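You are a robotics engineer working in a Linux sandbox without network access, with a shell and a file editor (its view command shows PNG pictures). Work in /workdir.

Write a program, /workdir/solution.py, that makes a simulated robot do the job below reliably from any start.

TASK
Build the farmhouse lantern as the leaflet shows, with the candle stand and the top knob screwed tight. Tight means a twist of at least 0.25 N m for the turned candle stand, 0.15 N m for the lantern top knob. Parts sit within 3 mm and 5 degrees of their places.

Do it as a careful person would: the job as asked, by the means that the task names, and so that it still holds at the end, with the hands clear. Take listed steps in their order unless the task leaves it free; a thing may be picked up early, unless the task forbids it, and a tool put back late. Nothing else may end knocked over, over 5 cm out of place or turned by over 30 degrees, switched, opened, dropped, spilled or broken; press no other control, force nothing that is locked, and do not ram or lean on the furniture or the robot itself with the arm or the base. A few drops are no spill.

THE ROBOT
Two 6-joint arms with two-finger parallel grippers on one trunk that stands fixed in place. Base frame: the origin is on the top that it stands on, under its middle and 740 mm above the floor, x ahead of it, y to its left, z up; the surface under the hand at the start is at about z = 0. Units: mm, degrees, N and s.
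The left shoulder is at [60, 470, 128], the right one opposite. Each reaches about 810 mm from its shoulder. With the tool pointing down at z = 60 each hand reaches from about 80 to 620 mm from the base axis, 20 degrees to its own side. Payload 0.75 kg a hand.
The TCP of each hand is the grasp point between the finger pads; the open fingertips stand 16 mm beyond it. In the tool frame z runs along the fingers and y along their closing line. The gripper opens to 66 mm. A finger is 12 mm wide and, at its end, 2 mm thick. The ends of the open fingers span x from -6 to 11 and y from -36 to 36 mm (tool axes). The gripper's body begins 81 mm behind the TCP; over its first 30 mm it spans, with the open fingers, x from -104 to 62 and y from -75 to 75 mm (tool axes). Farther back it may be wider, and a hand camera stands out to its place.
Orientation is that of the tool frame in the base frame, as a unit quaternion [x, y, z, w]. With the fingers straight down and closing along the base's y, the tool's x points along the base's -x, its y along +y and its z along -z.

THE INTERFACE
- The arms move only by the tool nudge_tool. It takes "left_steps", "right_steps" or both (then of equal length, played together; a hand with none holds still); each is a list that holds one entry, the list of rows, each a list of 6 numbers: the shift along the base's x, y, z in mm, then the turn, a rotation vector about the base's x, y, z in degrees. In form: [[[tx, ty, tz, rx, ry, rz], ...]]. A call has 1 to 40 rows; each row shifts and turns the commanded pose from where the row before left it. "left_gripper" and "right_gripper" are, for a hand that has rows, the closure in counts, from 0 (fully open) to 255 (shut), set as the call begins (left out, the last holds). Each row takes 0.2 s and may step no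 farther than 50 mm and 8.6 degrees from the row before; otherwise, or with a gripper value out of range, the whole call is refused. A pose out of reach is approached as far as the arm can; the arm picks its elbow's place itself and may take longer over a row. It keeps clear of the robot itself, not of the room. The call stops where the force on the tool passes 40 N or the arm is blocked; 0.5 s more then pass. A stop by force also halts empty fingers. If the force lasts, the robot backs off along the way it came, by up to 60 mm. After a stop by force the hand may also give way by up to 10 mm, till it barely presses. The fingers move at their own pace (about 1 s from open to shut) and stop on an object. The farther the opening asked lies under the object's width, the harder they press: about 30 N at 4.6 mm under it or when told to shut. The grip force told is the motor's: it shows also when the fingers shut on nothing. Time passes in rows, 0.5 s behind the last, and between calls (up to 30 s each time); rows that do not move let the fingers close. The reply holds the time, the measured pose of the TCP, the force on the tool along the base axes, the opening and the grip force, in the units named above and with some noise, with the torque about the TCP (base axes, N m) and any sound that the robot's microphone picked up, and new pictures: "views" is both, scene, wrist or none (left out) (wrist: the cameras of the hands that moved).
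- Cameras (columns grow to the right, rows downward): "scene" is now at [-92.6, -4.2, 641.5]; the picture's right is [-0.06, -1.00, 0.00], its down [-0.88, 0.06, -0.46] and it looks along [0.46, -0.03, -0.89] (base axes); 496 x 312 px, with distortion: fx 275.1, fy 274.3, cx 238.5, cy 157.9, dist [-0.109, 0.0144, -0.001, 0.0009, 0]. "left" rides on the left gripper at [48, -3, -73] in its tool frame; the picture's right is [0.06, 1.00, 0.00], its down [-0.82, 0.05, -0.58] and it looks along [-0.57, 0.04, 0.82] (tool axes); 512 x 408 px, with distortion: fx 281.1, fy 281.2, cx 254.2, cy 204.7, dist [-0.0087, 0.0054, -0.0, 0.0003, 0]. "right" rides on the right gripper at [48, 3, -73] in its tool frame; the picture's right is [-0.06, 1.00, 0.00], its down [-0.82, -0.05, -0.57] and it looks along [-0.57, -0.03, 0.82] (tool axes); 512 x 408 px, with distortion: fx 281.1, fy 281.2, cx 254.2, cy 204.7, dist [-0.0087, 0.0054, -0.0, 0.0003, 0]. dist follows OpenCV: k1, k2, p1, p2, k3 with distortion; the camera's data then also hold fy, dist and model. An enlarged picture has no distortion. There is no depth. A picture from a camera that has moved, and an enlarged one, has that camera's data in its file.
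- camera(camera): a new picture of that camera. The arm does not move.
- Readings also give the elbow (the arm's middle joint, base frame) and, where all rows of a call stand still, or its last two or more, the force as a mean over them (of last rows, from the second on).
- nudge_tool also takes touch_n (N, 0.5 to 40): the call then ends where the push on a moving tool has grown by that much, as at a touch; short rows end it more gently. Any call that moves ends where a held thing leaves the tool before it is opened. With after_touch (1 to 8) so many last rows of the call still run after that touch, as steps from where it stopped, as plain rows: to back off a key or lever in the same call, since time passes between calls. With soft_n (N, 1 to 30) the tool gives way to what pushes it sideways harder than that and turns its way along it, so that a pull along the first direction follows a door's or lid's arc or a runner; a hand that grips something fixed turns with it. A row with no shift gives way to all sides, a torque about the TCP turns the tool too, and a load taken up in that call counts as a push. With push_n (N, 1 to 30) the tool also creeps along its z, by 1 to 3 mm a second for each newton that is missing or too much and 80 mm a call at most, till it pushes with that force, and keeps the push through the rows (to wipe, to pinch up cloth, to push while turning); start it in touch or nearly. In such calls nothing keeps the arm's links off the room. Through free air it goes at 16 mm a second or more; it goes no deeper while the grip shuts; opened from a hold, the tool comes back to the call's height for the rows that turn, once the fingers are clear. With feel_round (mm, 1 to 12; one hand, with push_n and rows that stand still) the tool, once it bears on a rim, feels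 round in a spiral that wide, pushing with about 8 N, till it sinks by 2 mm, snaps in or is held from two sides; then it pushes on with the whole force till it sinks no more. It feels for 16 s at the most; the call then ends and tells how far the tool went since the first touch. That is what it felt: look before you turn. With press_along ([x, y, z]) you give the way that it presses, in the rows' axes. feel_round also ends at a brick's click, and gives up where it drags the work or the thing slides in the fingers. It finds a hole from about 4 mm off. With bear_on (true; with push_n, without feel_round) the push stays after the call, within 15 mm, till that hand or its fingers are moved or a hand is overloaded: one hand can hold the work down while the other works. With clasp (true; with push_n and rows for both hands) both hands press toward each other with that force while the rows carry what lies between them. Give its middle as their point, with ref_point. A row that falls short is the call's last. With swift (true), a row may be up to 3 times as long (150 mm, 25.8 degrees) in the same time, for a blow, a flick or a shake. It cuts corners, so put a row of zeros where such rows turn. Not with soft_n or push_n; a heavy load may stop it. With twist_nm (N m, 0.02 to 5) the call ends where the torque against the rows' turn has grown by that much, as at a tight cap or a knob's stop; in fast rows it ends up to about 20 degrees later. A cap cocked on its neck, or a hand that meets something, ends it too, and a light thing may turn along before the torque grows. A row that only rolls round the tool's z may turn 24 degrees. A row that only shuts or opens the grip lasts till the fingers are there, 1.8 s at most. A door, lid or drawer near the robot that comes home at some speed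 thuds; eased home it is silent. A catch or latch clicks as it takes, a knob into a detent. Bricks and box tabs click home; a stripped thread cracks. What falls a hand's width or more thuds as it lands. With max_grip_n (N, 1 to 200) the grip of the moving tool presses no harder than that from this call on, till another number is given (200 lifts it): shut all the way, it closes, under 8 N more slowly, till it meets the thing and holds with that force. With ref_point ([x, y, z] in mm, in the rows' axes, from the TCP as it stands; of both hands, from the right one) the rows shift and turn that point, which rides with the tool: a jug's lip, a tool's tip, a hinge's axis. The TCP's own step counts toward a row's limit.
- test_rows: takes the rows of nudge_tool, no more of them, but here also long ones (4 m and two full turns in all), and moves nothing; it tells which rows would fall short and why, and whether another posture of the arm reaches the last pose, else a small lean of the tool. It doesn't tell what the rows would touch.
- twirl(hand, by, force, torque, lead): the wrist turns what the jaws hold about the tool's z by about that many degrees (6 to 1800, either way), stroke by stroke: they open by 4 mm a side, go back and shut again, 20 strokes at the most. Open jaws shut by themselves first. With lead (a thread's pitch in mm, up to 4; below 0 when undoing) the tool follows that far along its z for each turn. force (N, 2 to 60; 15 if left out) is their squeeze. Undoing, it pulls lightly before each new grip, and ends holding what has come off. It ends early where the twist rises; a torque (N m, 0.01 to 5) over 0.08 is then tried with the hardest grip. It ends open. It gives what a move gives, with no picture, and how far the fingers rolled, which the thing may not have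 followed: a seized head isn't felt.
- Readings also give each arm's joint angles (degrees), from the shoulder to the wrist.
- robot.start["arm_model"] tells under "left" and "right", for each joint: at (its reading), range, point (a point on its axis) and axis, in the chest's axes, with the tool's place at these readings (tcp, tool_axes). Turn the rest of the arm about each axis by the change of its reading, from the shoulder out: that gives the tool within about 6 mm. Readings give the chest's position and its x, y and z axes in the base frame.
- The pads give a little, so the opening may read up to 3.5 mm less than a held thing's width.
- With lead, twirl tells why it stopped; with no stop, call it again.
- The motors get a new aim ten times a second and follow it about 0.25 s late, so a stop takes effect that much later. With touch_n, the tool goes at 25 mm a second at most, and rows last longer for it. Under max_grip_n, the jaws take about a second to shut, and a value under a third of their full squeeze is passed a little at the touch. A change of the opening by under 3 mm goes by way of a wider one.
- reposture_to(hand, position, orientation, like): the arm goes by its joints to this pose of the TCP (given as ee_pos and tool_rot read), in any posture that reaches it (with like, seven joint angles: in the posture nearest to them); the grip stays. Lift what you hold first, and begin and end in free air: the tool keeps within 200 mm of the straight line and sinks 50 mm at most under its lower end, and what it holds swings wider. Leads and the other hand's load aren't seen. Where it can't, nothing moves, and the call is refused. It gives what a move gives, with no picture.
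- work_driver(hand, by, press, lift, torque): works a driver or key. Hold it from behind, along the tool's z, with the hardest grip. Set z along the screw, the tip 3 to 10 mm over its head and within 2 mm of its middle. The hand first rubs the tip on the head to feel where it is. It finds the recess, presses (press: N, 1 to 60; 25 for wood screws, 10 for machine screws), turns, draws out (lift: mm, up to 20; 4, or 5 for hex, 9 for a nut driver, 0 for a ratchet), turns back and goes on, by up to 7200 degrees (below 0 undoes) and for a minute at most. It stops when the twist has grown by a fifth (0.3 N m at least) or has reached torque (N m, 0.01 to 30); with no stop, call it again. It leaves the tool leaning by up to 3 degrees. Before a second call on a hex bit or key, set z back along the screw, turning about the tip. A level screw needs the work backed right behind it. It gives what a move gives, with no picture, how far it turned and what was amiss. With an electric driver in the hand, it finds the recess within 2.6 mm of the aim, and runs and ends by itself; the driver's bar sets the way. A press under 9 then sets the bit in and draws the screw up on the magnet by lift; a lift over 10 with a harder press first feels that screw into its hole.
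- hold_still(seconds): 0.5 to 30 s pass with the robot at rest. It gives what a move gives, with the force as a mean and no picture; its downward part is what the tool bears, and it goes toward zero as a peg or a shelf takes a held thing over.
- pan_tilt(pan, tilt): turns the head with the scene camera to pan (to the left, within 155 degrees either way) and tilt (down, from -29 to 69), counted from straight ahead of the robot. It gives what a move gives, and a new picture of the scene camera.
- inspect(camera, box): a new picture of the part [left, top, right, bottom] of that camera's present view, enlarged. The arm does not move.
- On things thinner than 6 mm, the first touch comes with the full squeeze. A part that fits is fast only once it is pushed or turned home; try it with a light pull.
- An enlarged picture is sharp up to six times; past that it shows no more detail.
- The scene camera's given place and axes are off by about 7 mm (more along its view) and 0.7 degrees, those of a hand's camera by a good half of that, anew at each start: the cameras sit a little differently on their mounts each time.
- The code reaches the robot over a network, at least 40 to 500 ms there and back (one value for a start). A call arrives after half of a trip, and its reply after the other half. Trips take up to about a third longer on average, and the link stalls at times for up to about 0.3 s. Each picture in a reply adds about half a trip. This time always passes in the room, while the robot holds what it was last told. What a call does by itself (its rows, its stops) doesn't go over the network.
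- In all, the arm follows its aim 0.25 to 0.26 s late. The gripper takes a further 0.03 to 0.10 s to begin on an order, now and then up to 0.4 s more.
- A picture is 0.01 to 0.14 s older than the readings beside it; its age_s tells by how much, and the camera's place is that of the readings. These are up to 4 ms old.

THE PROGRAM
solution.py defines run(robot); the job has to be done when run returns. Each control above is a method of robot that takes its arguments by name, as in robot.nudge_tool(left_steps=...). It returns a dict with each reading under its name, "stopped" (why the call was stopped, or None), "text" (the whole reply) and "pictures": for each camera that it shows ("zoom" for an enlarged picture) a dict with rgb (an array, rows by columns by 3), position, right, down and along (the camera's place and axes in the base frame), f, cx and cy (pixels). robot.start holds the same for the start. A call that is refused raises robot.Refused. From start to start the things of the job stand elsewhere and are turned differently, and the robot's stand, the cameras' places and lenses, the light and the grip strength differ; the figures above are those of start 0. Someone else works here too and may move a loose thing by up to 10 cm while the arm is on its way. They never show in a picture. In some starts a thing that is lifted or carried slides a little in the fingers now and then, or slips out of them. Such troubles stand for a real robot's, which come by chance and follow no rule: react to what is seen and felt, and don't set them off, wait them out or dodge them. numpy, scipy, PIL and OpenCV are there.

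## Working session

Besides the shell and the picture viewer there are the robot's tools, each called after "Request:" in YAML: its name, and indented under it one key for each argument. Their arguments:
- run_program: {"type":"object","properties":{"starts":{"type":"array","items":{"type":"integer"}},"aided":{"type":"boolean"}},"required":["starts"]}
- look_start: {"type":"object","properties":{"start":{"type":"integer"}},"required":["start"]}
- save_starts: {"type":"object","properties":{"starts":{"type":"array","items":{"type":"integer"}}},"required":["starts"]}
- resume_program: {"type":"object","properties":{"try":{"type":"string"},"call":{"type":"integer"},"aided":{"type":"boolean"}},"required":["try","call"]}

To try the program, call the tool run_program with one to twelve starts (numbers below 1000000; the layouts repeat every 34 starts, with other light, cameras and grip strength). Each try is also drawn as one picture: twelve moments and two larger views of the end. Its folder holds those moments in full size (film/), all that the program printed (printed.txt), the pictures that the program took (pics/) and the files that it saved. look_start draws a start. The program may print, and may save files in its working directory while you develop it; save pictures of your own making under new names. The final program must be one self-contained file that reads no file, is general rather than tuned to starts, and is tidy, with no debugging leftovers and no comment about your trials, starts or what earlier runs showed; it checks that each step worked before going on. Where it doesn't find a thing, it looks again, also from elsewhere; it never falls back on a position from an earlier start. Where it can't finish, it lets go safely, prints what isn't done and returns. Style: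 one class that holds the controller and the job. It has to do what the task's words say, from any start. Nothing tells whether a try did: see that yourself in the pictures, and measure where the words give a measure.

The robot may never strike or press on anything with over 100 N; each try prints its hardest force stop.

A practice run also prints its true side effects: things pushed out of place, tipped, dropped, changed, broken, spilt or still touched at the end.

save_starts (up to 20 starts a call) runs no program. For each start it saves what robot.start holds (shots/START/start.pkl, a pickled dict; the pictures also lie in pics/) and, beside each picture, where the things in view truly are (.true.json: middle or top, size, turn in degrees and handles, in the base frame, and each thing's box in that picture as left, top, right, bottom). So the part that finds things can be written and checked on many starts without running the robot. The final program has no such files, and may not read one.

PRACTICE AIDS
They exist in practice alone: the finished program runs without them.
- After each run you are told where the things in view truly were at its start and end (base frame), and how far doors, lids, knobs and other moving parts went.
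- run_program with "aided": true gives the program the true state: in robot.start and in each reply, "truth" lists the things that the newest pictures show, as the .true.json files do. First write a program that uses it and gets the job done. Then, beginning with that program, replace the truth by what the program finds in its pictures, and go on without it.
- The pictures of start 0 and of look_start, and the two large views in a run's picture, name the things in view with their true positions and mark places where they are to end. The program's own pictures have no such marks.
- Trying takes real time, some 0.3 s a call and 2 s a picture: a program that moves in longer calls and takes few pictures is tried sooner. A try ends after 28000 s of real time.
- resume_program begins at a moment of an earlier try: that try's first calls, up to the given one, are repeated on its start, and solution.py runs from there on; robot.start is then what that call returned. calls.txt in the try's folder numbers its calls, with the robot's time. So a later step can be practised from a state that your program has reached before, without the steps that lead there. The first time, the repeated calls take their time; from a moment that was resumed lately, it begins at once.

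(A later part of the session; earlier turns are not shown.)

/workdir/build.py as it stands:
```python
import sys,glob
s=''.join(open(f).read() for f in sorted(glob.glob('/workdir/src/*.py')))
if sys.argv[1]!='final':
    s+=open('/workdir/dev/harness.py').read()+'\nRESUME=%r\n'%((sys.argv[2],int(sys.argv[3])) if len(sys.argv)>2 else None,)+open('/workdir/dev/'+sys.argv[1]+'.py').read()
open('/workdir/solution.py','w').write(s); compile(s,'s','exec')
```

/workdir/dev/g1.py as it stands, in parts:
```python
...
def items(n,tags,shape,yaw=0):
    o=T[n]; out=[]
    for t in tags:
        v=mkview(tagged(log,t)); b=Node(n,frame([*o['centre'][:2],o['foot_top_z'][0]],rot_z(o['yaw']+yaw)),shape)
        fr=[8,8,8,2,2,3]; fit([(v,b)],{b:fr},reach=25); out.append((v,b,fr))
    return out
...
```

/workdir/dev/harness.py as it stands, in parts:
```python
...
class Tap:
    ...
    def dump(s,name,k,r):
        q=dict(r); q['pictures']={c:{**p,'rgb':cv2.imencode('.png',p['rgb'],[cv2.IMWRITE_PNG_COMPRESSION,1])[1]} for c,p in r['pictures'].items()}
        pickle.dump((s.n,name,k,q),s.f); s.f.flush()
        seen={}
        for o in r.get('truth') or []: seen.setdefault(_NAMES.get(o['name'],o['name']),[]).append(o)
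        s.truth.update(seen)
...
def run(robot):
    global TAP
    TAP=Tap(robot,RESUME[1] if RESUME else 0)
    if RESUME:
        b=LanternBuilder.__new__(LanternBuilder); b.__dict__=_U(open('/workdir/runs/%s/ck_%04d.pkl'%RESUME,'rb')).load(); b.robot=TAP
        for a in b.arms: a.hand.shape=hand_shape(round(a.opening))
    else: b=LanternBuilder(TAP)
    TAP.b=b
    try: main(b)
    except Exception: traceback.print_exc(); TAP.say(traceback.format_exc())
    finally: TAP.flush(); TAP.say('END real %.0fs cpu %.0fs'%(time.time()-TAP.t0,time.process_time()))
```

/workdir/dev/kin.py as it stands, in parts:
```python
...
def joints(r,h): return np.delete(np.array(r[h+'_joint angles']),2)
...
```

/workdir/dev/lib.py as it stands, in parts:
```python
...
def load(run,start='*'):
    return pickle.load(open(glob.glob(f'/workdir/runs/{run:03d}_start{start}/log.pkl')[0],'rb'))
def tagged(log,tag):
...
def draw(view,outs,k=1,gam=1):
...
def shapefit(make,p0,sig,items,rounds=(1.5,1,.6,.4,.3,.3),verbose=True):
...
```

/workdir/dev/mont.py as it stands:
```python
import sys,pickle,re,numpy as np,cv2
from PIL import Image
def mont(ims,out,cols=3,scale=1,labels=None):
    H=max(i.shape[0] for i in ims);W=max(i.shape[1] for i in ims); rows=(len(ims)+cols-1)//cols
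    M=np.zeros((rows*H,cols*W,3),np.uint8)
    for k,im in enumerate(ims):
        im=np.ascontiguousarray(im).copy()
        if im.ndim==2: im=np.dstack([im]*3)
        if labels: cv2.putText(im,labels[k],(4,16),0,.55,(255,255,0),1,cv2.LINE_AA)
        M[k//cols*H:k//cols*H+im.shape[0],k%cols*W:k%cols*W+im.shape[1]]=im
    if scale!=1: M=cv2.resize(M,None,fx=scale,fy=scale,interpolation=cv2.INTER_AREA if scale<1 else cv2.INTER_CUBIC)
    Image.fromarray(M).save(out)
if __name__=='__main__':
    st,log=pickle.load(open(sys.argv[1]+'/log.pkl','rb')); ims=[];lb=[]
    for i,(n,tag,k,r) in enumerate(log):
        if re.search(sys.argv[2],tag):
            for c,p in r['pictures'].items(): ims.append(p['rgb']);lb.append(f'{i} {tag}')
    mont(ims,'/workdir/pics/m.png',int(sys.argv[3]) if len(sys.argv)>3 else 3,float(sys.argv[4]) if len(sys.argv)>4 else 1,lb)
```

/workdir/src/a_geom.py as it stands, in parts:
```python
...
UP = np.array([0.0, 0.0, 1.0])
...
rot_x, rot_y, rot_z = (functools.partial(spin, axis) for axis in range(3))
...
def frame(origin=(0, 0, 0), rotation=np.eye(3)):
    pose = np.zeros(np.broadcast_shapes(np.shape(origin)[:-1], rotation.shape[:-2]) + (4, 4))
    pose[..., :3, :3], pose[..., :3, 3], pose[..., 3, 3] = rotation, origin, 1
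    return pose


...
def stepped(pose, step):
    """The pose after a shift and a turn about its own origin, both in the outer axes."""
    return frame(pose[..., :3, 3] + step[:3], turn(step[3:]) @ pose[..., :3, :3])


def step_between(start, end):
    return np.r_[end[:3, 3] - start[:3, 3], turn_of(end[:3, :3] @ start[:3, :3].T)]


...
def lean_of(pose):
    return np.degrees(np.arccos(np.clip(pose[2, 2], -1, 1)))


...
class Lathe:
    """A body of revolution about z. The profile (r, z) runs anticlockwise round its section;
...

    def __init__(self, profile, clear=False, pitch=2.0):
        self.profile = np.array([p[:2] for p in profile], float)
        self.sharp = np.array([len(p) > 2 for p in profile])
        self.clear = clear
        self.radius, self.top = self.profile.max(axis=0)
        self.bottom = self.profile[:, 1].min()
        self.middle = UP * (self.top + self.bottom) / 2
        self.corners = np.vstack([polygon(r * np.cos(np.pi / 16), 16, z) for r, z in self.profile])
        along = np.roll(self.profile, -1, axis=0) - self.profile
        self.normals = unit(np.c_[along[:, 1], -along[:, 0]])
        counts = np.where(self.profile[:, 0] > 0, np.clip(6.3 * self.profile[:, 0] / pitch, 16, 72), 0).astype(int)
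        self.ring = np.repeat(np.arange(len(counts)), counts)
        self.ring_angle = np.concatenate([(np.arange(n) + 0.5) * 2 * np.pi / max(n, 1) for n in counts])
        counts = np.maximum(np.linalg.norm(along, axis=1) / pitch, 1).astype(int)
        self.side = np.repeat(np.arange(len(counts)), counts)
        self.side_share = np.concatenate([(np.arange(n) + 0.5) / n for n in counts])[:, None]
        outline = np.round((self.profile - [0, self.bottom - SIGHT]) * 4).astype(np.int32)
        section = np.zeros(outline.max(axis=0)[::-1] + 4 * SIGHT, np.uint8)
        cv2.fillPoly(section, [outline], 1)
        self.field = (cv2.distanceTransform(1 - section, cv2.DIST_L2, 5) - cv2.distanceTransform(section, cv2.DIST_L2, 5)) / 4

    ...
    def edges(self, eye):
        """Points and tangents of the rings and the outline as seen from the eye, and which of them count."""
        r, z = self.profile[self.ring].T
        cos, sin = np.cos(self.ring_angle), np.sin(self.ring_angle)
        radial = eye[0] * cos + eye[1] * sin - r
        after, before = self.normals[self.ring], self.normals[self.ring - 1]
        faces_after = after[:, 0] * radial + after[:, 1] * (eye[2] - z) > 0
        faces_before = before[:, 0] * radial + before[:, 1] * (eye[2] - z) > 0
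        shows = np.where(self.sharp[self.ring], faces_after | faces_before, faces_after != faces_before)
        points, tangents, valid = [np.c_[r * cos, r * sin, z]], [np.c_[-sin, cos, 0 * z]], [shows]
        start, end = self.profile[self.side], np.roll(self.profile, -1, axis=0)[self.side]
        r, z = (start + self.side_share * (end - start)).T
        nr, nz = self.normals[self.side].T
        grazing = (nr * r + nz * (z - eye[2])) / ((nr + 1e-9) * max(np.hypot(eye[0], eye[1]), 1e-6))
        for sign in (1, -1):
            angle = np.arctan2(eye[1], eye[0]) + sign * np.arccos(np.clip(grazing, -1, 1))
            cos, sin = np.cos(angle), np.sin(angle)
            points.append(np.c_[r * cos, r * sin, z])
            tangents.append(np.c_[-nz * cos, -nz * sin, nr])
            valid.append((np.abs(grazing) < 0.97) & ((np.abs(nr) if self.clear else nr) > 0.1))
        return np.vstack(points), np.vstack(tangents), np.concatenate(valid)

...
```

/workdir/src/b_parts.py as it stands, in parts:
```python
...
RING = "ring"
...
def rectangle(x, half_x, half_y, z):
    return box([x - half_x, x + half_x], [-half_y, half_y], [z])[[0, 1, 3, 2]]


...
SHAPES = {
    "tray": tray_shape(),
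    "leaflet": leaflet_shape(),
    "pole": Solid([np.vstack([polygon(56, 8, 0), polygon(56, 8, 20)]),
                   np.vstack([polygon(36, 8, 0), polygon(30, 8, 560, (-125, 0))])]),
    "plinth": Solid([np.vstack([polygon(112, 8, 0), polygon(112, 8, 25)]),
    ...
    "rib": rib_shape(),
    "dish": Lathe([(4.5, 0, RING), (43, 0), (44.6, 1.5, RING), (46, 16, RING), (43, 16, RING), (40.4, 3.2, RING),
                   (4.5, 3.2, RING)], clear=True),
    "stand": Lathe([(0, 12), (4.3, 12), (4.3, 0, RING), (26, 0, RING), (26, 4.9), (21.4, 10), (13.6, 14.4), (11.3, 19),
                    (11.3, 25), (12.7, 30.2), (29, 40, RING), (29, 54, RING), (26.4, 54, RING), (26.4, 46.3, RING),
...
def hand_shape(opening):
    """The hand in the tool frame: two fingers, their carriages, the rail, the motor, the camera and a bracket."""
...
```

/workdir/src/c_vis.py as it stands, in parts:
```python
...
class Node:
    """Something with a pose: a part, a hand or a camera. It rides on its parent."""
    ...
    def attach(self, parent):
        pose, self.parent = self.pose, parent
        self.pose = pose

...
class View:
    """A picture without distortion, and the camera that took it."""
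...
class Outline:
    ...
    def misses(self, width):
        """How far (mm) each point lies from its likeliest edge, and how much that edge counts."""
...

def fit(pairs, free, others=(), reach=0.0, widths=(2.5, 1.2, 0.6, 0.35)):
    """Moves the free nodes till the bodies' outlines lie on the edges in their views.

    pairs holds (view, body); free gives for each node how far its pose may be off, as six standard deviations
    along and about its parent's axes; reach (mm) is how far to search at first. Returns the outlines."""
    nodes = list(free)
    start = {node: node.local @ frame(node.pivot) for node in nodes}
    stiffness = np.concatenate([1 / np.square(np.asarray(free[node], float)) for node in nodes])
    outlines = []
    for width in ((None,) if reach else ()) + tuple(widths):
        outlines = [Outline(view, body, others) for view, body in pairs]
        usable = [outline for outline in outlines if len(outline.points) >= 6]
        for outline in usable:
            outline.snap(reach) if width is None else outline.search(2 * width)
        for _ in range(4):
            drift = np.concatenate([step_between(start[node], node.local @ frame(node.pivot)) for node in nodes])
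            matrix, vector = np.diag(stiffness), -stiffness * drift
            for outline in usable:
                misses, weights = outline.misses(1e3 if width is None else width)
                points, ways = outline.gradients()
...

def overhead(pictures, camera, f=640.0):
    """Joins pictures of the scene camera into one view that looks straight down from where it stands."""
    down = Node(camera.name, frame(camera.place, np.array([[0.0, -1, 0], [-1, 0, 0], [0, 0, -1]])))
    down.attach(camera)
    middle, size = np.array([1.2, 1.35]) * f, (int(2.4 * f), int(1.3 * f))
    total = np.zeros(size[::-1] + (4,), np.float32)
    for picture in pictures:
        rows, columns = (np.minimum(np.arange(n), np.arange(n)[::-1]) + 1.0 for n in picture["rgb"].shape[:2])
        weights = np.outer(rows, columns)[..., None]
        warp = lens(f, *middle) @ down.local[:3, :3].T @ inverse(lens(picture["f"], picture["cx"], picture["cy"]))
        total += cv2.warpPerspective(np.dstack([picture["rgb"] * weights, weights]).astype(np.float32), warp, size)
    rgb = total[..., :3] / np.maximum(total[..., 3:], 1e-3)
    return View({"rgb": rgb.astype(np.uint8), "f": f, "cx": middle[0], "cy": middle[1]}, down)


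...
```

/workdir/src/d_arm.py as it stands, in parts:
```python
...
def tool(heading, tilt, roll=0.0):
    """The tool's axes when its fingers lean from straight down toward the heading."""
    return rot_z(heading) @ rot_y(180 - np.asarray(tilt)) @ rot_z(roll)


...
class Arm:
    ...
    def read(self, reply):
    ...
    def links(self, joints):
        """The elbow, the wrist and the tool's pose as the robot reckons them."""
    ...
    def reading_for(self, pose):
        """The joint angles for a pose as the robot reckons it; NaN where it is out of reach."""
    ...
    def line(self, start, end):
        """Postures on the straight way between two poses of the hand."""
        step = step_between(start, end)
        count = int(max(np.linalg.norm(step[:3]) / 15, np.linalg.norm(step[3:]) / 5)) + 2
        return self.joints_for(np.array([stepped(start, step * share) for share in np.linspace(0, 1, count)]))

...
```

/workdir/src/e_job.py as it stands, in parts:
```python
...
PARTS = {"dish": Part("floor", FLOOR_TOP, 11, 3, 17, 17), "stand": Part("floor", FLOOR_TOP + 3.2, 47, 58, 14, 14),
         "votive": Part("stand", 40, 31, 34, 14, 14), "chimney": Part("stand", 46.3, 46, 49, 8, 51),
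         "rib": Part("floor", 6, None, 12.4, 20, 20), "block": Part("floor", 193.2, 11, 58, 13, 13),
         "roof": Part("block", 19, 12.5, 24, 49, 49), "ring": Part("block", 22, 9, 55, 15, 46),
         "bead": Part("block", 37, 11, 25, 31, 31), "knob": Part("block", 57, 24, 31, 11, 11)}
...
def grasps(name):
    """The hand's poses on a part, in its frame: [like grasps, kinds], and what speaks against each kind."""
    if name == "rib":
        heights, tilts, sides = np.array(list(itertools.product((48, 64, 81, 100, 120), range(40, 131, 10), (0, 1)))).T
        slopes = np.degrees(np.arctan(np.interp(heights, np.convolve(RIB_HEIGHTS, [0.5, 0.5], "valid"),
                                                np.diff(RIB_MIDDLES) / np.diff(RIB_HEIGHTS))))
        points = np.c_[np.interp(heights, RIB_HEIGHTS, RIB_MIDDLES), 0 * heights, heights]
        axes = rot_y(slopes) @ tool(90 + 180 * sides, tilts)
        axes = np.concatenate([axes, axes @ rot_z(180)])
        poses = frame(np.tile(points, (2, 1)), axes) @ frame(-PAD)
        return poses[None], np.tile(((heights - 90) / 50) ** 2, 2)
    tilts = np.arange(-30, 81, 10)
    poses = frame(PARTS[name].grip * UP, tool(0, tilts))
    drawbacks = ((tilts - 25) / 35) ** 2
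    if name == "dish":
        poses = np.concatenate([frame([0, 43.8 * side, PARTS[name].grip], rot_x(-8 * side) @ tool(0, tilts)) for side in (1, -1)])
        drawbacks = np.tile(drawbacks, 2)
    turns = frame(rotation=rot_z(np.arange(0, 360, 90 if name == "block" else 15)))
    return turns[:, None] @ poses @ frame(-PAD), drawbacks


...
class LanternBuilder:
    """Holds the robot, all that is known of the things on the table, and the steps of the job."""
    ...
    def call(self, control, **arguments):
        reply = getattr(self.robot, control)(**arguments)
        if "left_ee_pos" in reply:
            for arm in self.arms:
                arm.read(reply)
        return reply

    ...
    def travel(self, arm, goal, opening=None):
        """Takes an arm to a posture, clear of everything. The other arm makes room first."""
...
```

View /workdir/pics/m.png

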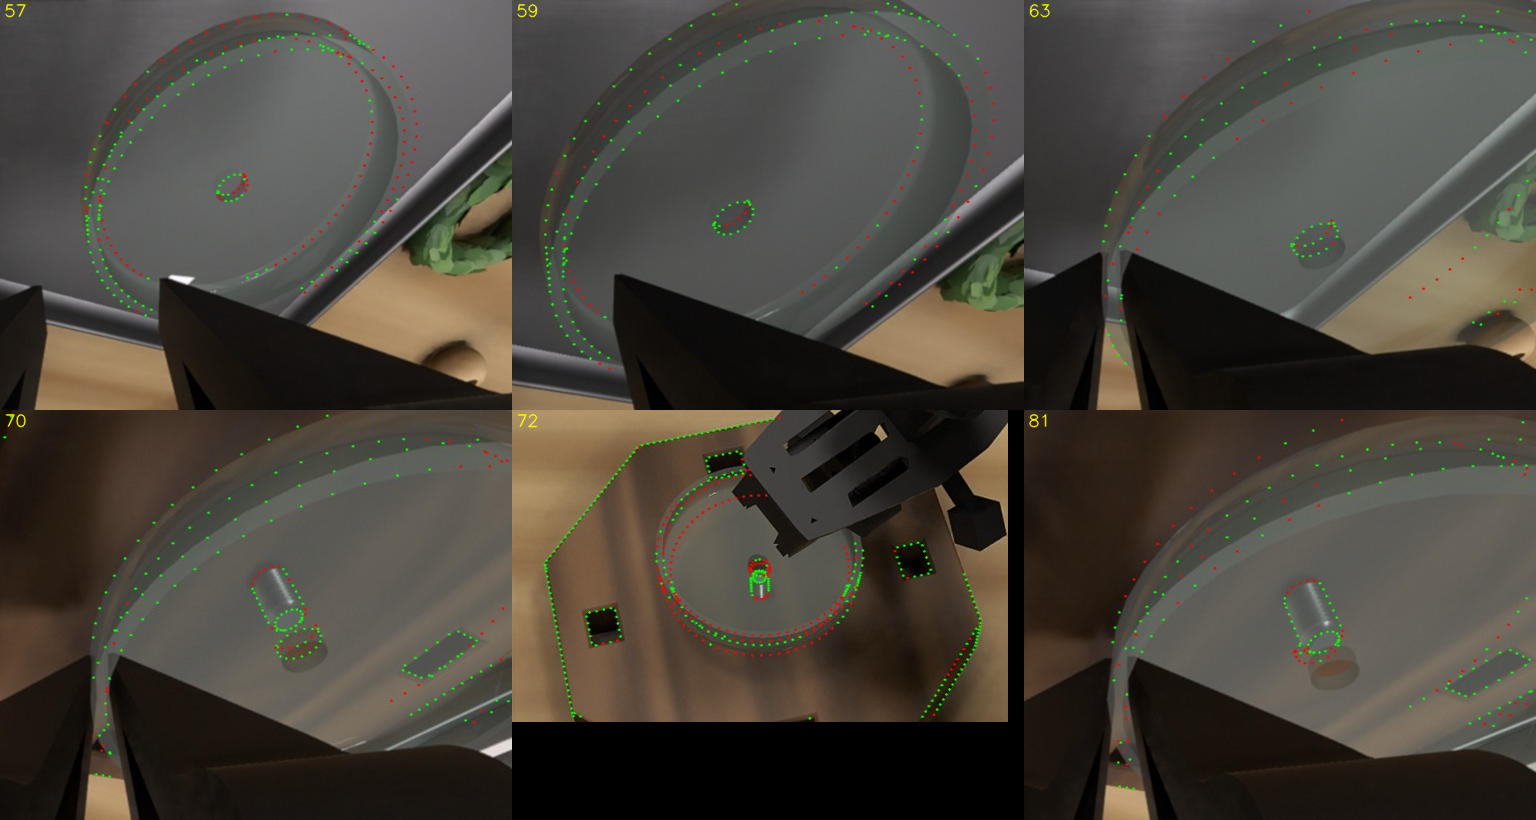

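```bash
cd /workdir && python3 - <<'E'
import sys; sys.path.insert(0,'dev')
import cv2,numpy as np
from mont import mont
ims=[]
for n in (57,59,63,70):
    im=cv2.imread(f'runs/009_start9/pics/{n:03d}_zoom.png')[...,::-1].astype(float)
    ims.append(np.clip((im-35)*2.6,0,255).astype(np.uint8))
mont(ims,'pics/m.png',2,1.5)
E
```

```text
[ WARN:0@0.034] global loadsave.cpp:275 findDecoder imread_('runs/009_start9/pics/057_zoom.png'): can't open/read file: check file path/integrity
Traceback (most recent call last):
  File "<stdin>", line 6, in <module>
TypeError: 'NoneType' object is not subscriptable
```

View /workdir/pics/m.png

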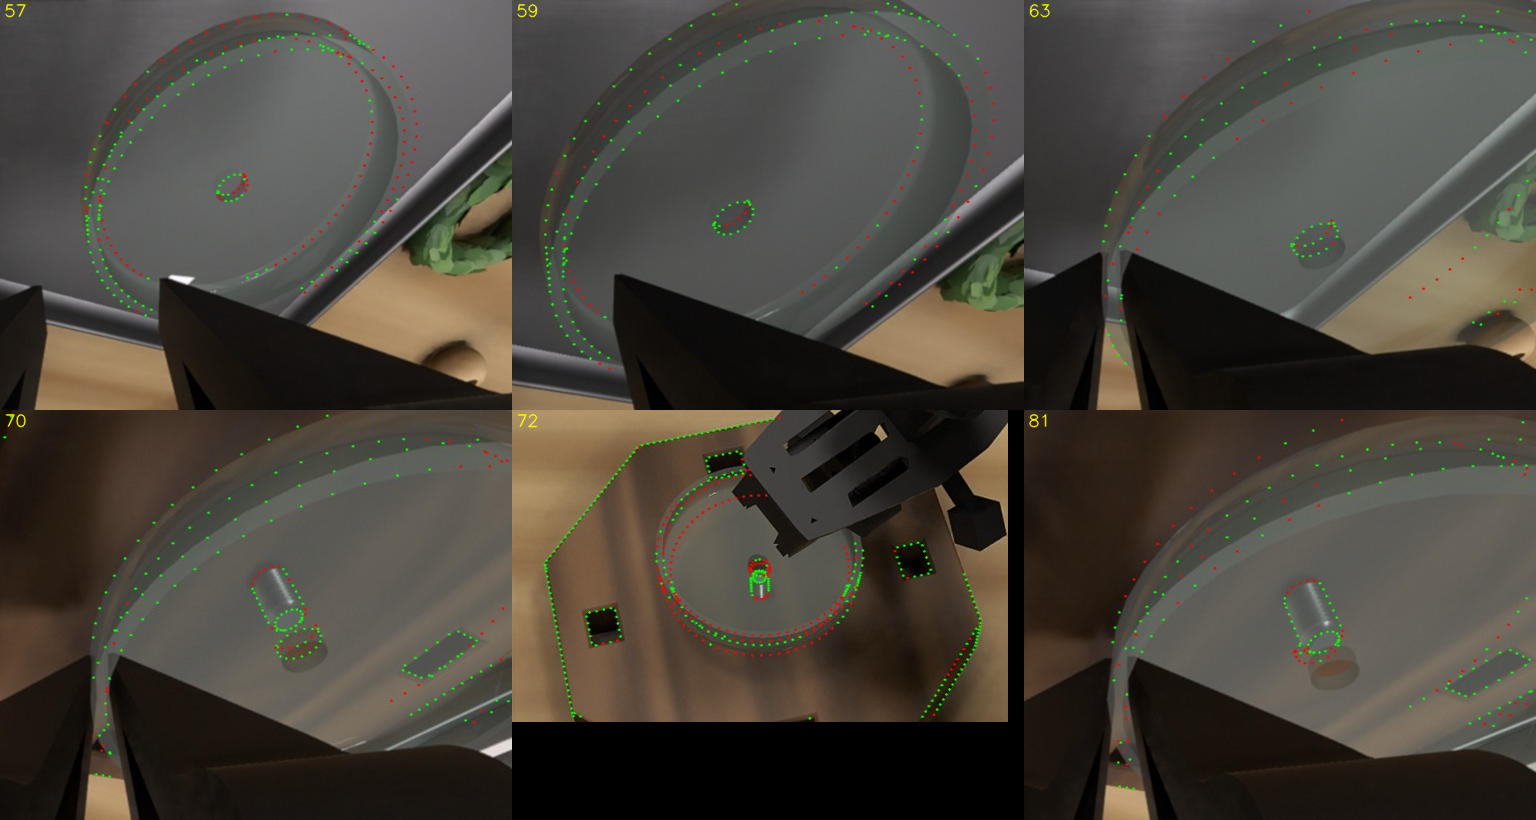

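```bash
cd /workdir && ls runs/009_start9/pics | tr '\n' ' ' | cut -c1-600; cat >> dev/lib.py <<'E'
def rundir(run): return glob.glob('/workdir/runs/%03d_start%s'%(int(str(run).split('_')[0]),(str(run).split('_')+['*'])[1]))[0]
class Log(dict):
    def __init__(s,run):
        s.dir=rundir(run); f=open(s.dir+'/log.pkl','rb')
        while 1:
            try: n,name,k,r=pickle.load(f)
            except EOFError: break
            s[n]=(name,k,r)
    def reply(s,n):
        r=dict(s[n][2]); r['pictures']={c:{**p,'rgb':cv2.imdecode(p['rgb'],1)} for c,p in r['pictures'].items()}; return r
    def pic(s,n): return list(s.reply(n)['pictures'].values())[0]
class _U(pickle.Unpickler):
    def persistent_load(s,p): return globals()[p[1]] if p[0]=='c' else SHAPES.get(p[1])
def restore(run,n):
    b=LanternBuilder.__new__(LanternBuilder); b.__dict__=_U(open(rundir(run)+'/ck_%04d.pkl'%n,'rb')).load()
    for a in b.arms: a.hand.shape=hand_shape(round(a.opening))
    return b
E
cat > dev/ov.py <<'E'
from lib import *
run=rundir(sys.argv[1]); raw='raw' in sys.argv or 'enh' in sys.argv; ns=[int(a) for a in sys.argv[2:] if a.isdigit()]; sc=([float(a) for a in sys.argv[2:] if '.' in a]+[1])[0]
L=Log(sys.argv[1])
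ims=[cv2.imread(f'{run}/ov/{n:04d}.jpg')[...,::-1] if not raw and os.path.exists(f'{run}/ov/{n:04d}.jpg') else L.pic(n)['rgb'] for n in ns]
if 'enh' in sys.argv: ims=[np.clip((i-np.percentile(i,25)*.7)*255/(np.percentile(i,93)-np.percentile(i,25)*.7),0,255).astype(np.uint8) for i in ims]
mont(ims,'/workdir/pics/m.png',min(len(ims),3) if len(ims)!=4 else 2,sc,[str(n) for n in ns])
E
python3 dev/ov.py 9 57 59 63 70 enh 1.4
```

```text
000_left.json 000_left.png 000_right.json 000_right.png 000_scene.json 000_scene.png 002_scene.json 002_scene.png 003_zoom.json 003_zoom.png 004_zoom.json 004_zoom.png 005_zoom.json 005_zoom.png 006_zoom.json 006_zoom.png 007_zoom.json 007_zoom.png 008_zoom.json 008_zoom.png 009_zoom.json 009_zoom.png 010_zoom.json 010_zoom.png 011_zoom.json 011_zoom.png 012_zoom.json 012_zoom.png 013_zoom.json 013_zoom.png 014_zoom.json 014_zoom.png 017_zoom.json 017_zoom.png 018_zoom.json 018_zoom.png 020_zoom.json 020_zoom.png 021_zoom.json 021_zoom.png 024_zoom.json 024_zoom.png 026_zoom.json 026_zoom.png 
```

View /workdir/pics/m.png

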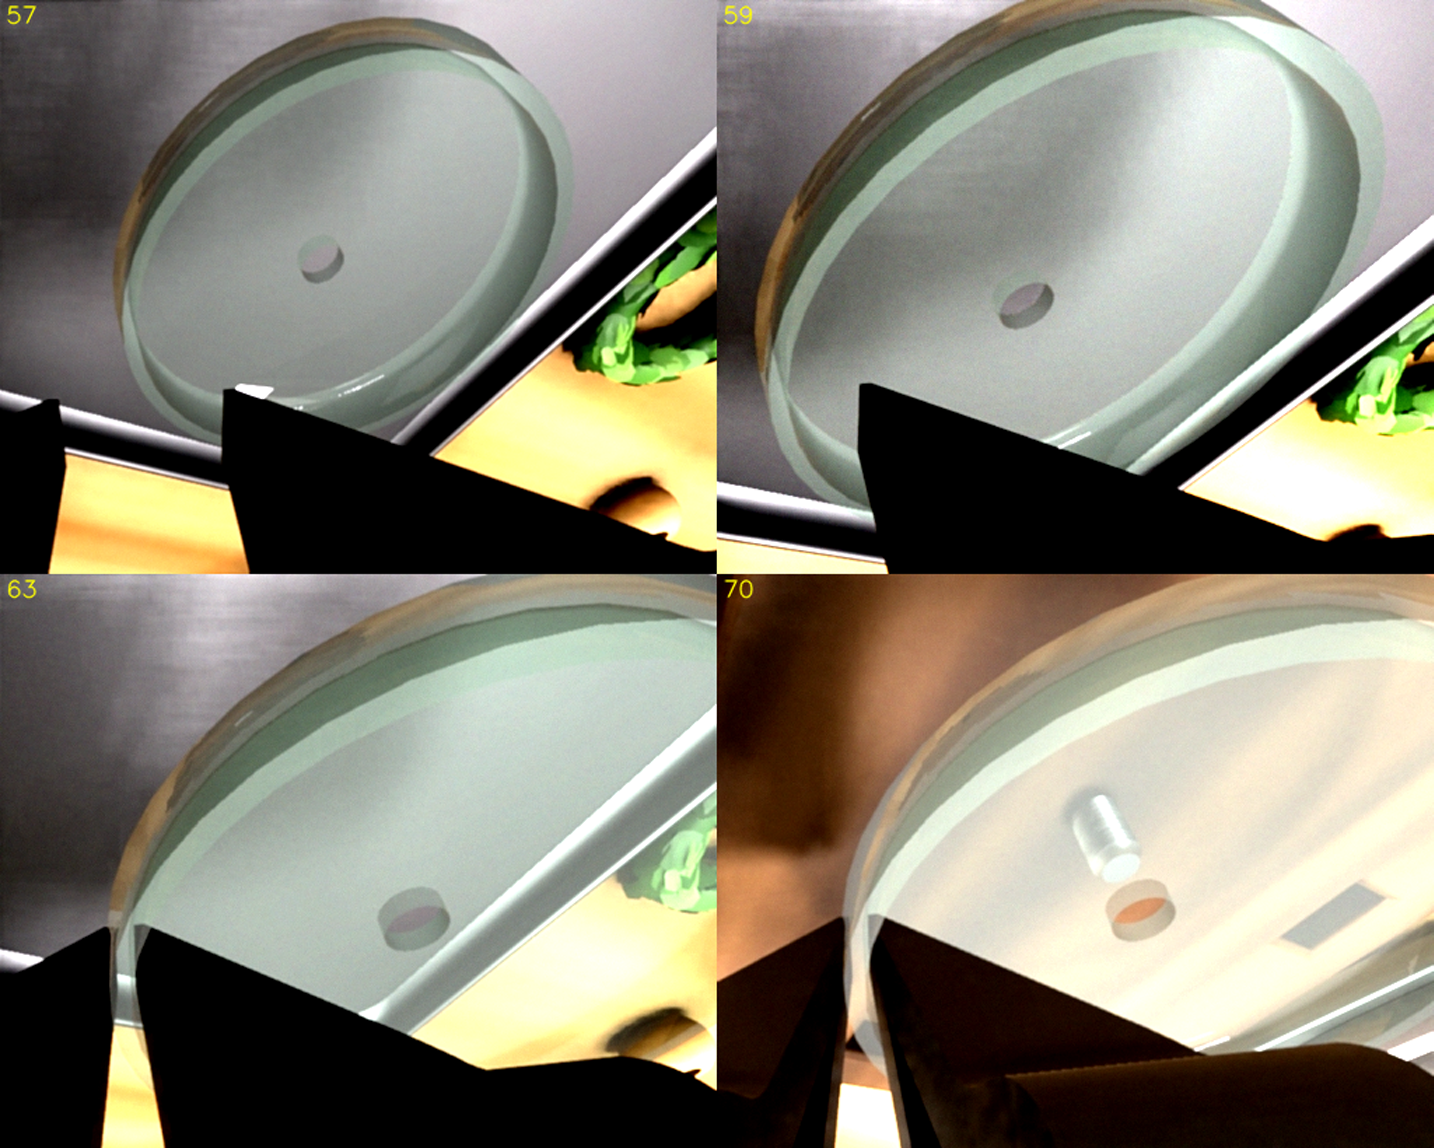

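```bash
cd /workdir && python3 - <<'E'
s=open('src/a_geom.py').read()
s=s.replace("shows = np.where(self.sharp[self.ring], faces_after | faces_before, faces_after != faces_before)","shows = np.where(self.sharp[self.ring], faces_after | faces_before | self.clear,\n                         (faces_after != faces_before) & (not self.clear))")
s=s.replace("((np.abs(nr) if self.clear else nr) > 0.1))","(nr > 0.1))")
open('src/a_geom.py','w').write(s)
s=open('src/c_vis.py').read()
s=s.replace("def fit(pairs, free, others=(), reach=0.0, widths=(2.5, 1.2, 0.6, 0.35)):","def fit(pairs, free, others=(), reach=0.0, widths=(2.5, 1.2, 0.6, 0.35), first=None):")
s=s.replace('''reach (mm) is how far to search at first. Returns the outlines."""''','''reach (mm) is how far to search at first, and first holds a step for the first
    node to begin with. Returns the outlines."""''')
s=s.replace('''    outlines = []
    for width in ((None,)''','''    outlines = []
    if first is not None:
        nodes[0].local = stepped(start[nodes[0]], first) @ frame(-nodes[0].pivot)
    for width in ((None,)''')
s=s.replace('''def overhead(''','''def fit_anew(pairs, node, spread, others=(), reach=0.0, tries=10):
    """Fits one node from several first guesses, since like edges lie side by side, and keeps the best fit."""
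    before, fits = node.local, []
    guesses = np.random.default_rng(0).normal(size=(tries // 2, 6)) * np.minimum(spread, [2, 2, 2, 5, 5, 5])
    for first in np.vstack([np.zeros(6), guesses, -guesses]):
        node.local = before
        outlines = fit(pairs, {node: spread}, others, reach, (1.6, 0.8, 0.4), first)
        drift = step_between(before @ frame(node.pivot), node.local @ frame(node.pivot)) / spread
        matches = np.concatenate([outline.misses(0.3)[1] for outline in outlines if outline.found is not None] + [np.zeros(10)])
        fits.append((matches.mean() - 0.004 * drift @ drift, step_between(before @ frame(node.pivot), node.local @ frame(node.pivot))))
    node.local = before
    return fit(pairs, {node: spread}, others, 0, (0.6, 0.35), max(fits, key=lambda item: item[0])[1])


def overhead(''')
open('src/c_vis.py','w').write(s)
E
cat > dev/t4.py <<'E'
from lib import *
L=Log(9); b=restore(9,55); a=b.right; d=b.parts['dish']
def mk(p): return Lathe([(p[0],0,RING),(43,0),(p[1],p[2],RING),(p[3],16,RING),(p[4],16,RING),(40.4,p[5]),(p[0],p[5],RING)],clear=True)
P=[4.5,44.6,1.5,46,43,3.2]; items=[]
def cam(n):
    m=n
    while 'left_ee_pos' not in L[m][2]: m-=1
    a.read(L[m][2]); h=Node('h',a.hand.pose,a.hand.shape); return View(L.pic(n),Node('right',a.camera.pose)),h
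for n in (57,59):
    v,h=cam(n); x=Node('dish',d.pose,mk(P)); x.pivot=8*UP; o=fit_anew([(v,x)],x,np.array([20,20,1.5,.5,.5,1]),[h],20); print(o[0].support,x.place,lean_of(x.pose)); items.append((v,x,[3,3,1.5,.4,.4,1]))
b2=restore(9,63); loc=b2.right.load.local
for n in (63,65,70,81):
    v,h=cam(n); x=Node('dish',loc,mk(P),h); x.pivot=b2.right.load.pivot; o=fit_anew([(v,x)],x,np.array([3,.5,3,5,5,3]),[h],4,20); print(o[0].support,x.place,lean_of(x.pose),step_between(loc@frame(x.pivot),x.local@frame(x.pivot))); x.attach(None); x.pivot=np.zeros(3); items.append((v,x,[1,1,1,1,1,1]))
p,outs=shapefit(mk,P,[.3,1,2,.01,1,1],items)
mont([draw(o.view,[o],gam=.7) for o in outs],'/workdir/pics/m.png',3)
E
cd dev && python3 t4.py
```

```text
0.8258928571428571 [ 402.87 -266.02    1.34] 0.6402931388264937
0.7989949748743719 [ 402.66 -266.4     1.38] 0.08585137003508177
0.8556701030927835 [ 404.86 -267.08   38.08] 8.15736281119698 [-0.8  -1.04 -0.2  -5.48  1.06  0.42]
0.8252427184466019 [260.49  12.87  59.45] 7.174800613229732 [-1.33 -0.08  0.32 -7.29 -2.92  1.87]
0.8775510204081632 [256.75  12.98  49.24] 4.386444763861272 [-0.76 -0.96 -0.26 -5.02  1.17  0.44]
0.77 [257.93  19.19  39.4 ] 6.983727604200719 [-0.37 -0.21  3.21 -9.03  3.63  2.59]
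[ 4.56 45.15  1.44 46.   42.99  3.61] 
 sd [0.04 0.05 0.07 0.01 0.04 0.11] 
 support [0.76, 0.74, 0.67, 0.66, 0.73, 0.64]
```

View /workdir/pics/m.png

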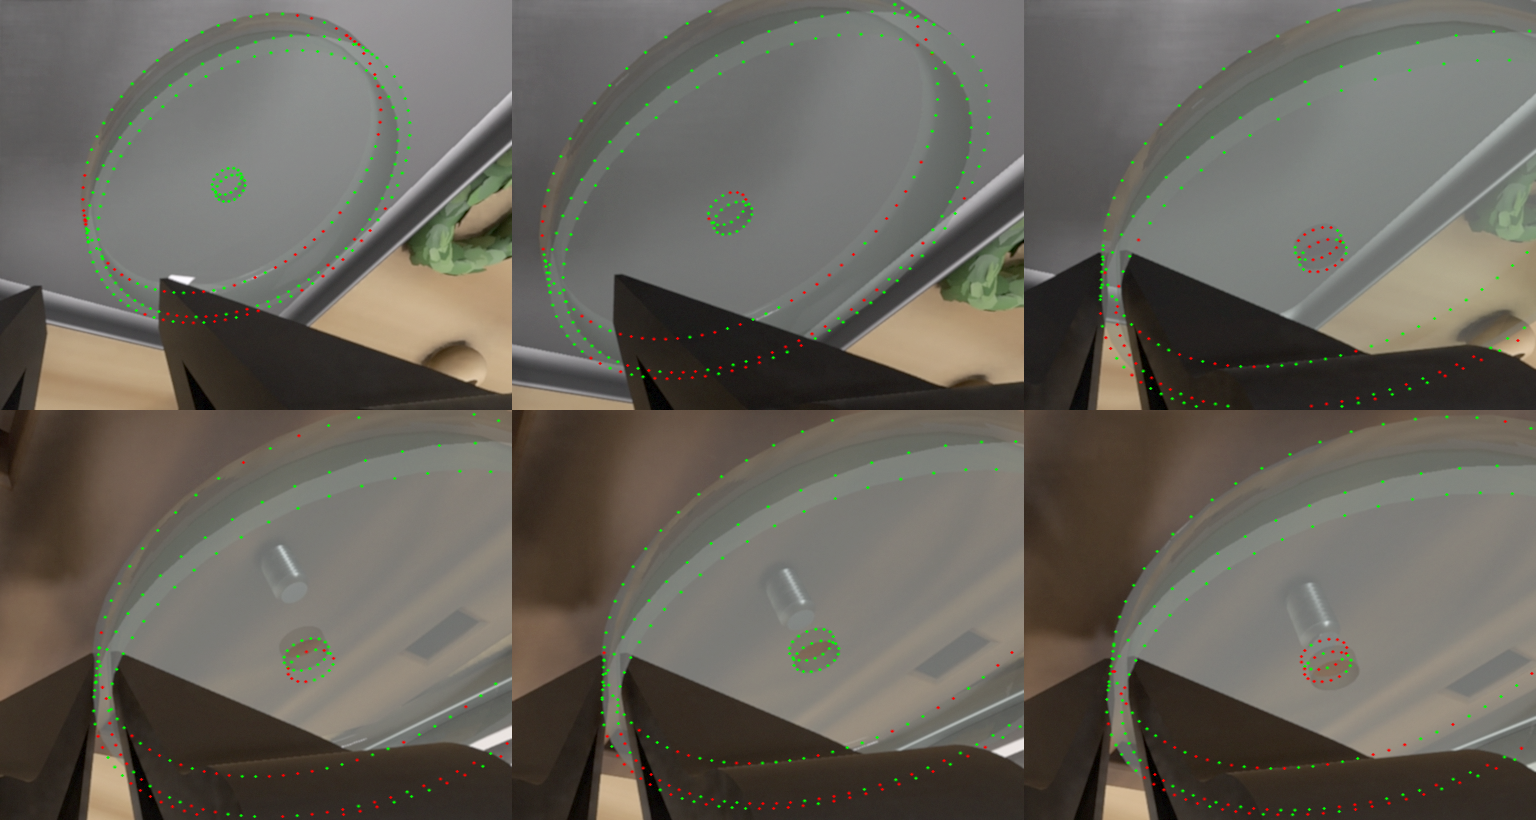

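```bash
cd /workdir/dev && cat > t5.py <<'E'
from lib import *
L=Log(sys.argv[1]); b=restore(sys.argv[1],int(sys.argv[2])); a=getattr(b,sys.argv[3]); prev=None
for n in range(int(sys.argv[4]),int(sys.argv[5])+1):
    name,k,r=L[n]
    if 'left_ee_pos' not in r: continue
    a.read(r); P=a.links(a.joints)[2]
    if prev is not None and a.name+'_steps' in k:
        rows=np.array(k[a.name+'_steps'][0]); tot=rows.sum(0); want=a.reading_for(stepped(prev[0],tot))-prev[1]
        print(n,len(rows),'cmd',tot[:3],'got',step_between(prev[0],P)[:3],'| q cmd',want,'got',a.joints-prev[1],'F',a.force.round(0))
    prev=(P,a.joints)
E
python3 t5.py 9 63 right 64 80;  python3 t5.py 9 55 right 56 62
```

```text
68 6 cmd [-3.37  3.1  -7.98] got [-3.91  4.21 -8.4 ] | q cmd [ 0.27  0.3   1.45  0.55 -2.91  0.2 ] got [ 0.34  0.4   1.41  0.68 -3.1   0.3 ] F [ 1.  1. -1.]
69 5 cmd [ 0.54 -1.1   0.42] got [ 0.7  -1.7  -0.61] | q cmd [-0.07 -0.1   0.04 -0.13  0.19 -0.12] got [ 0.01 -0.05  0.18 -0.6   0.1  -0.2 ] F [-0.  1. -1.]
73 6 cmd [-0.97  0.71  2.76] got [-1.79 -1.01 -1.08] | q cmd [ 1.41 -0.36  0.35 -4.77 -0.19  4.1 ] got [ 1.34 -0.13  0.64 -4.49 -0.2   3.9 ] F [ 0. -0. -3.]
74 5 cmd [0.83 1.72 3.84] got [1.3  2.29 3.61] | q cmd [ 0.07 -0.23 -0.29 -0.28  0.02  0.18] got [ 0.03 -0.08 -0.5  -0.19  0.09  0.4 ] F [ 2.  4. -1.]
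75 5 cmd [-0.48 -0.57  0.24] got [-1.1  -0.38  0.68] | q cmd [ 0.04 -0.15  0.21 -0.09 -0.07 -0.22] got [ 0.06 -0.29  0.37  0.09 -0.29 -0.7 ] F [ 1.  2. -2.]
76 5 cmd [ 0.63 -0.19 -0.44] got [ 1.3 -1.3  0.8] | q cmd [-0.01  0.14 -0.16 -0.18  0.21  0.48] got [-0.   -0.   -0.21 -0.6   0.59  1.2 ] F [-1. -3. -3.]
77 5 cmd [-0.67  1.11 -1.24] got [-1.11  2.87  0.41] | q cmd [-0.01  0.14  0.05  0.43 -0.38 -0.72] got [ 0.03  0.04 -0.04  0.71 -0.64 -1.3 ] F [-1. -0. -1.]
78 5 cmd [ 0.44 -1.76 -1.65] got [-0.28 -3.87 -2.91] | q cmd [-0.04  0.1   0.09 -0.29  0.26  0.59] got [-0.   -0.01  0.47 -0.5   0.35  1.1 ] F [-2. -2. -2.]
79 6 cmd [ 0.61  2.22 -8.78] got [-0.01  3.59 -5.6 ] | q cmd [-0.04  0.97  0.37 -0.03 -1.68 -0.18] got [-0.01  0.62  0.39  0.3  -1.91 -0.7 ] F [-0.  1.  0.]
80 7 cmd [ -0.12   0.12 -11.04] got [ 2.4  2.6 -4.3] | q cmd [-0.    0.98  0.78 -0.3  -1.74  0.39] got [-0.11  0.59  0.2  -0.4  -1.6   0.5 ] F [-3. -4.  6.]
58 7 cmd [ 14.11  14.22 -40.6 ] got [ 13.28  13.61 -40.49] | q cmd [ 1.27  7.38 -0.32  2.95 -7.01 -1.99] got [ 1.26  7.25 -0.2   2.78 -6.93 -1.9 ] F [ 1. -0. -0.]
60 6 cmd [  6.47   8.92 -23.74] got [  5.99   8.7  -24.3 ] | q cmd [ 0.94  4.13 -0.01  2.34 -4.64 -1.71] got [ 0.99  4.19 -0.04  2.   -4.52 -1.  ] F [-1.  0. -1.]
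61 4 cmd [0. 0. 0.] got [ 1.91 -0.09  1.19] | q cmd [ 0.  0.  0.  0. -0. -0.] got [-0.1  -0.12  0.03  0.3  -0.48 -0.2 ] F [2. 0. 2.]
62 7 cmd [ 2.21 -0.99 31.14] got [ 0.88 -0.92 27.72] | q cmd [-0.1  -3.81 -1.89 -2.83  4.73  3.57] got [-0.06 -3.24 -2.12 -2.99  5.28  3.5 ] F [ 2.  1. -2.]
```

```bash
cd /workdir && python3 - <<'E'
s=open('src/b_parts.py').read()
a=s.index('    "dish": Lathe'); b=s.index('    "stand": Lathe')
s=s[:a]+'''    "dish": Lathe([(4.5, 0, RING), (43.5, 0), (45.15, 1.45, RING), (46, 16, RING), (43, 16, RING), (42, 3.5),
                   (4.5, 3.5, RING)], clear=True, fewest=48),
'''+s[b:]
open('src/b_parts.py','w').write(s)
s=open('src/a_geom.py').read()
s=s.replace("def __init__(self, profile, clear=False, pitch=2.0):","def __init__(self, profile, clear=False, pitch=2.0, fewest=16):").replace("/ pitch, 16, 72), 0)","/ pitch, fewest, 72), 0)")
open('src/a_geom.py','w').write(s)
s=open('src/e_job.py').read()
s=s.replace("frame([0, 43.8 * side, PARTS[name].grip], rot_x(-8 * side) @ tool(0, tilts))","frame([0, 44.5 * side, PARTS[name].grip], tool(0, tilts))")
open('src/e_job.py','w').write(s)
E
cat > dev/x2.py <<'E'
def main(b):
    rng=np.random.default_rng(1); D=[]
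    a=b.right; b.travel(a,np.array([60,10,90,-5,55,10.])); q=a.joints.copy()
    for i in range(170):
        d=rng.choice([0,0,.1,.2,.4,.8,1.3],6)*rng.choice([-1,1],6)*(rng.random()>.25)
        d*=np.where(np.abs(q+d-[60,10,90,-5,55,10.])>3,-1,1)
        row=step_between(a.links(q)[2],a.links(q+d)[2]); q=q+d; z=int(rng.choice([0,0,2,5]))
        t0=TAP.t; b.call('nudge_tool',right_steps=[[row.tolist()]+[[0.]*6]*z]); D.append((q.copy(),z,TAP.t-t0,a.joints.copy(),a.force,a.torque))
    pickle.dump(D,open('id.pkl','wb'))
E
python3 build.py x2 009_start9 55
```

```text
(no output)
```

Request:
resume_program:
  try: "009_start9"
  call: 55

```text
start 9: the program ran to its end; ended at 338 s after 171 calls; force stops 0; side effects: none; picture: runs/010_start9/film.png
truly, at the start (base frame, mm): lantern floor middle [263.0, 11.0, 22.0], turned -166.0 degrees; small glass dish middle [408.0, -270.0, 12.0], turned 0.0 degrees; flameless votive middle [599.0, -274.0, 29.0], turned -176.0 degrees; glass chimney middle [278.0, -155.0, 31.0], turned 86.0 degrees; lantern rib middle [320.0, 366.0, 13.0], turned -90.0 degrees; lantern rib middle [328.0, 319.0, 13.0], turned -90.0 degrees; lantern rib middle [320.0, 272.0, 13.0], turned -90.0 degrees; lantern rib middle [328.0, 225.0, 13.0], turned -90.0 degrees; lantern crown block middle [298.0, -284.0, 38.0], turned 146.0 degrees; tin lantern roof middle [219.0, -424.0, 13.0], turned -120.0 degrees; boxwood ring middle [380.0, -170.0, 7.0], turned -55.0 degrees; large spacer bead middle [445.0, -89.0, 10.0], turned 24.0 degrees; turned candle stand middle [204.0, -308.0, 31.0], turned -136.0 degrees; lantern top knob middle [222.0, 498.0, 20.0], turned 40.0 degrees; lantern parts tray middle [320.0, -335.0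, 7.0], turned -90.0 degrees; lantern rib tray middle [320.0, 295.0, 7.0], turned -90.0 degrees
truly, at the end (base frame, mm): lantern floor middle [263.0, 11.0, 22.0], turned -166.0 degrees; small glass dish middle [408.0, -270.0, 12.0], turned 0.0 degrees; flameless votive middle [599.0, -274.0, 29.0], turned -176.0 degrees; glass chimney middle [278.0, -155.0, 31.0], turned 86.0 degrees; lantern rib middle [320.0, 366.0, 13.0], turned -90.0 degrees; lantern rib middle [328.0, 319.0, 13.0], turned -90.0 degrees; lantern rib middle [320.0, 272.0, 13.0], turned -90.0 degrees; lantern rib middle [328.0, 225.0, 13.0], turned -90.0 degrees; lantern crown block middle [298.0, -284.0, 38.0], turned 146.0 degrees; tin lantern roof middle [219.0, -424.0, 13.0], turned -120.0 degrees; boxwood ring middle [380.0, -170.0, 7.0], turned -55.0 degrees; large spacer bead middle [445.0, -89.0, 10.0], turned 24.0 degrees; turned candle stand middle [204.0, -308.0, 31.0], turned -136.0 degrees; lantern top knob middle [222.0, 498.0, 20.0], turned 40.0 degrees; lantern leaflet middle [596.0, 5.0, 133.0], turned -91.0 degrees; lantern parts tray middle [320.0, -335.0, 7.0], turned -90.0 degrees
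```

```bash
cd /workdir && tail -2 runs/010_start9/trace.txt; head -3 runs/010_start9/calls.txt; cat > dev/plot.py <<'E'
import cv2,numpy as np
def plot(series,W=1400,H=150,label='',dots=()):
    im=np.full((H,W,3),255,np.uint8); allv=np.concatenate([np.asarray(s[1]) for s in series]); allx=np.concatenate([np.asarray(s[0]) for s in series])
    lo,hi=allv.min(),allv.max(); x0,x1=allx.min(),allx.max(); C=[(200,0,0),(0,0,220),(0,150,0),(0,0,0),(200,120,0)]
    if lo<0<hi: y=int(H-5-(0-lo)/(hi-lo)*(H-10)); cv2.line(im,(0,y),(W,y),(200,200,200))
    if x0<0<x1: x=int(5+(0-x0)/(x1-x0)*(W-10)); cv2.line(im,(x,0),(x,H),(200,200,200))
    for i,(x,y) in enumerate(series):
        p=np.c_[5+(np.asarray(x)-x0)/(x1-x0+1e-9)*(W-10),H-5-(np.asarray(y)-lo)/(hi-lo+1e-9)*(H-10)].astype(np.int32)
        if i in dots:
            for q in p: cv2.circle(im,tuple(map(int,q)),2,C[i],-1)
        else: cv2.polylines(im,[p],False,C[i],1,cv2.LINE_AA)
    cv2.putText(im,'%s y %.2f..%.2f x %.2f..%.2f'%(label,lo,hi,x0,x1),(4,12),0,.42,(0,0,0),1,cv2.LINE_AA); cv2.rectangle(im,(0,0),(W-1,H-1),(150,150,150)); return im
E
cat > dev/t6.py <<'E'
from lib import *
from plot import plot
D=pickle.load(open('/workdir/runs/010_start9/id.pkl','rb'))
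C=np.array([d[0] for d in D]); Q=np.array([d[3] for d in D]); T=np.array([d[2] for d in D])
ims=[]
for j in range(6):
    e=C[1:,j]-Q[:-1,j]; m=Q[1:,j]-Q[:-1,j]; long=T[1:]>1.2
    ims+=[plot([(np.arange(80),C[:80,j]),(np.arange(80),Q[:80,j])],700,170,str(j)),plot([(e[~long],m[~long]),(e[long],m[long])],700,170,'move vs lead',(0,1))]
mont(ims,'/workdir/pics/m.png',2)
E
cd dev; python3 t6.py
```

```text
  56   144s travel right [60. 10. 90. -5. 55. 10.] ->  [1 calls 0.0s] [60.1 10.5 90.4 -5.6 55.1 10.3]
 226   338s END real 193s cpu 1s
1 3.0 s nudge_tool
2 4.2 s pan_tilt
3 4.3 s inspect
```

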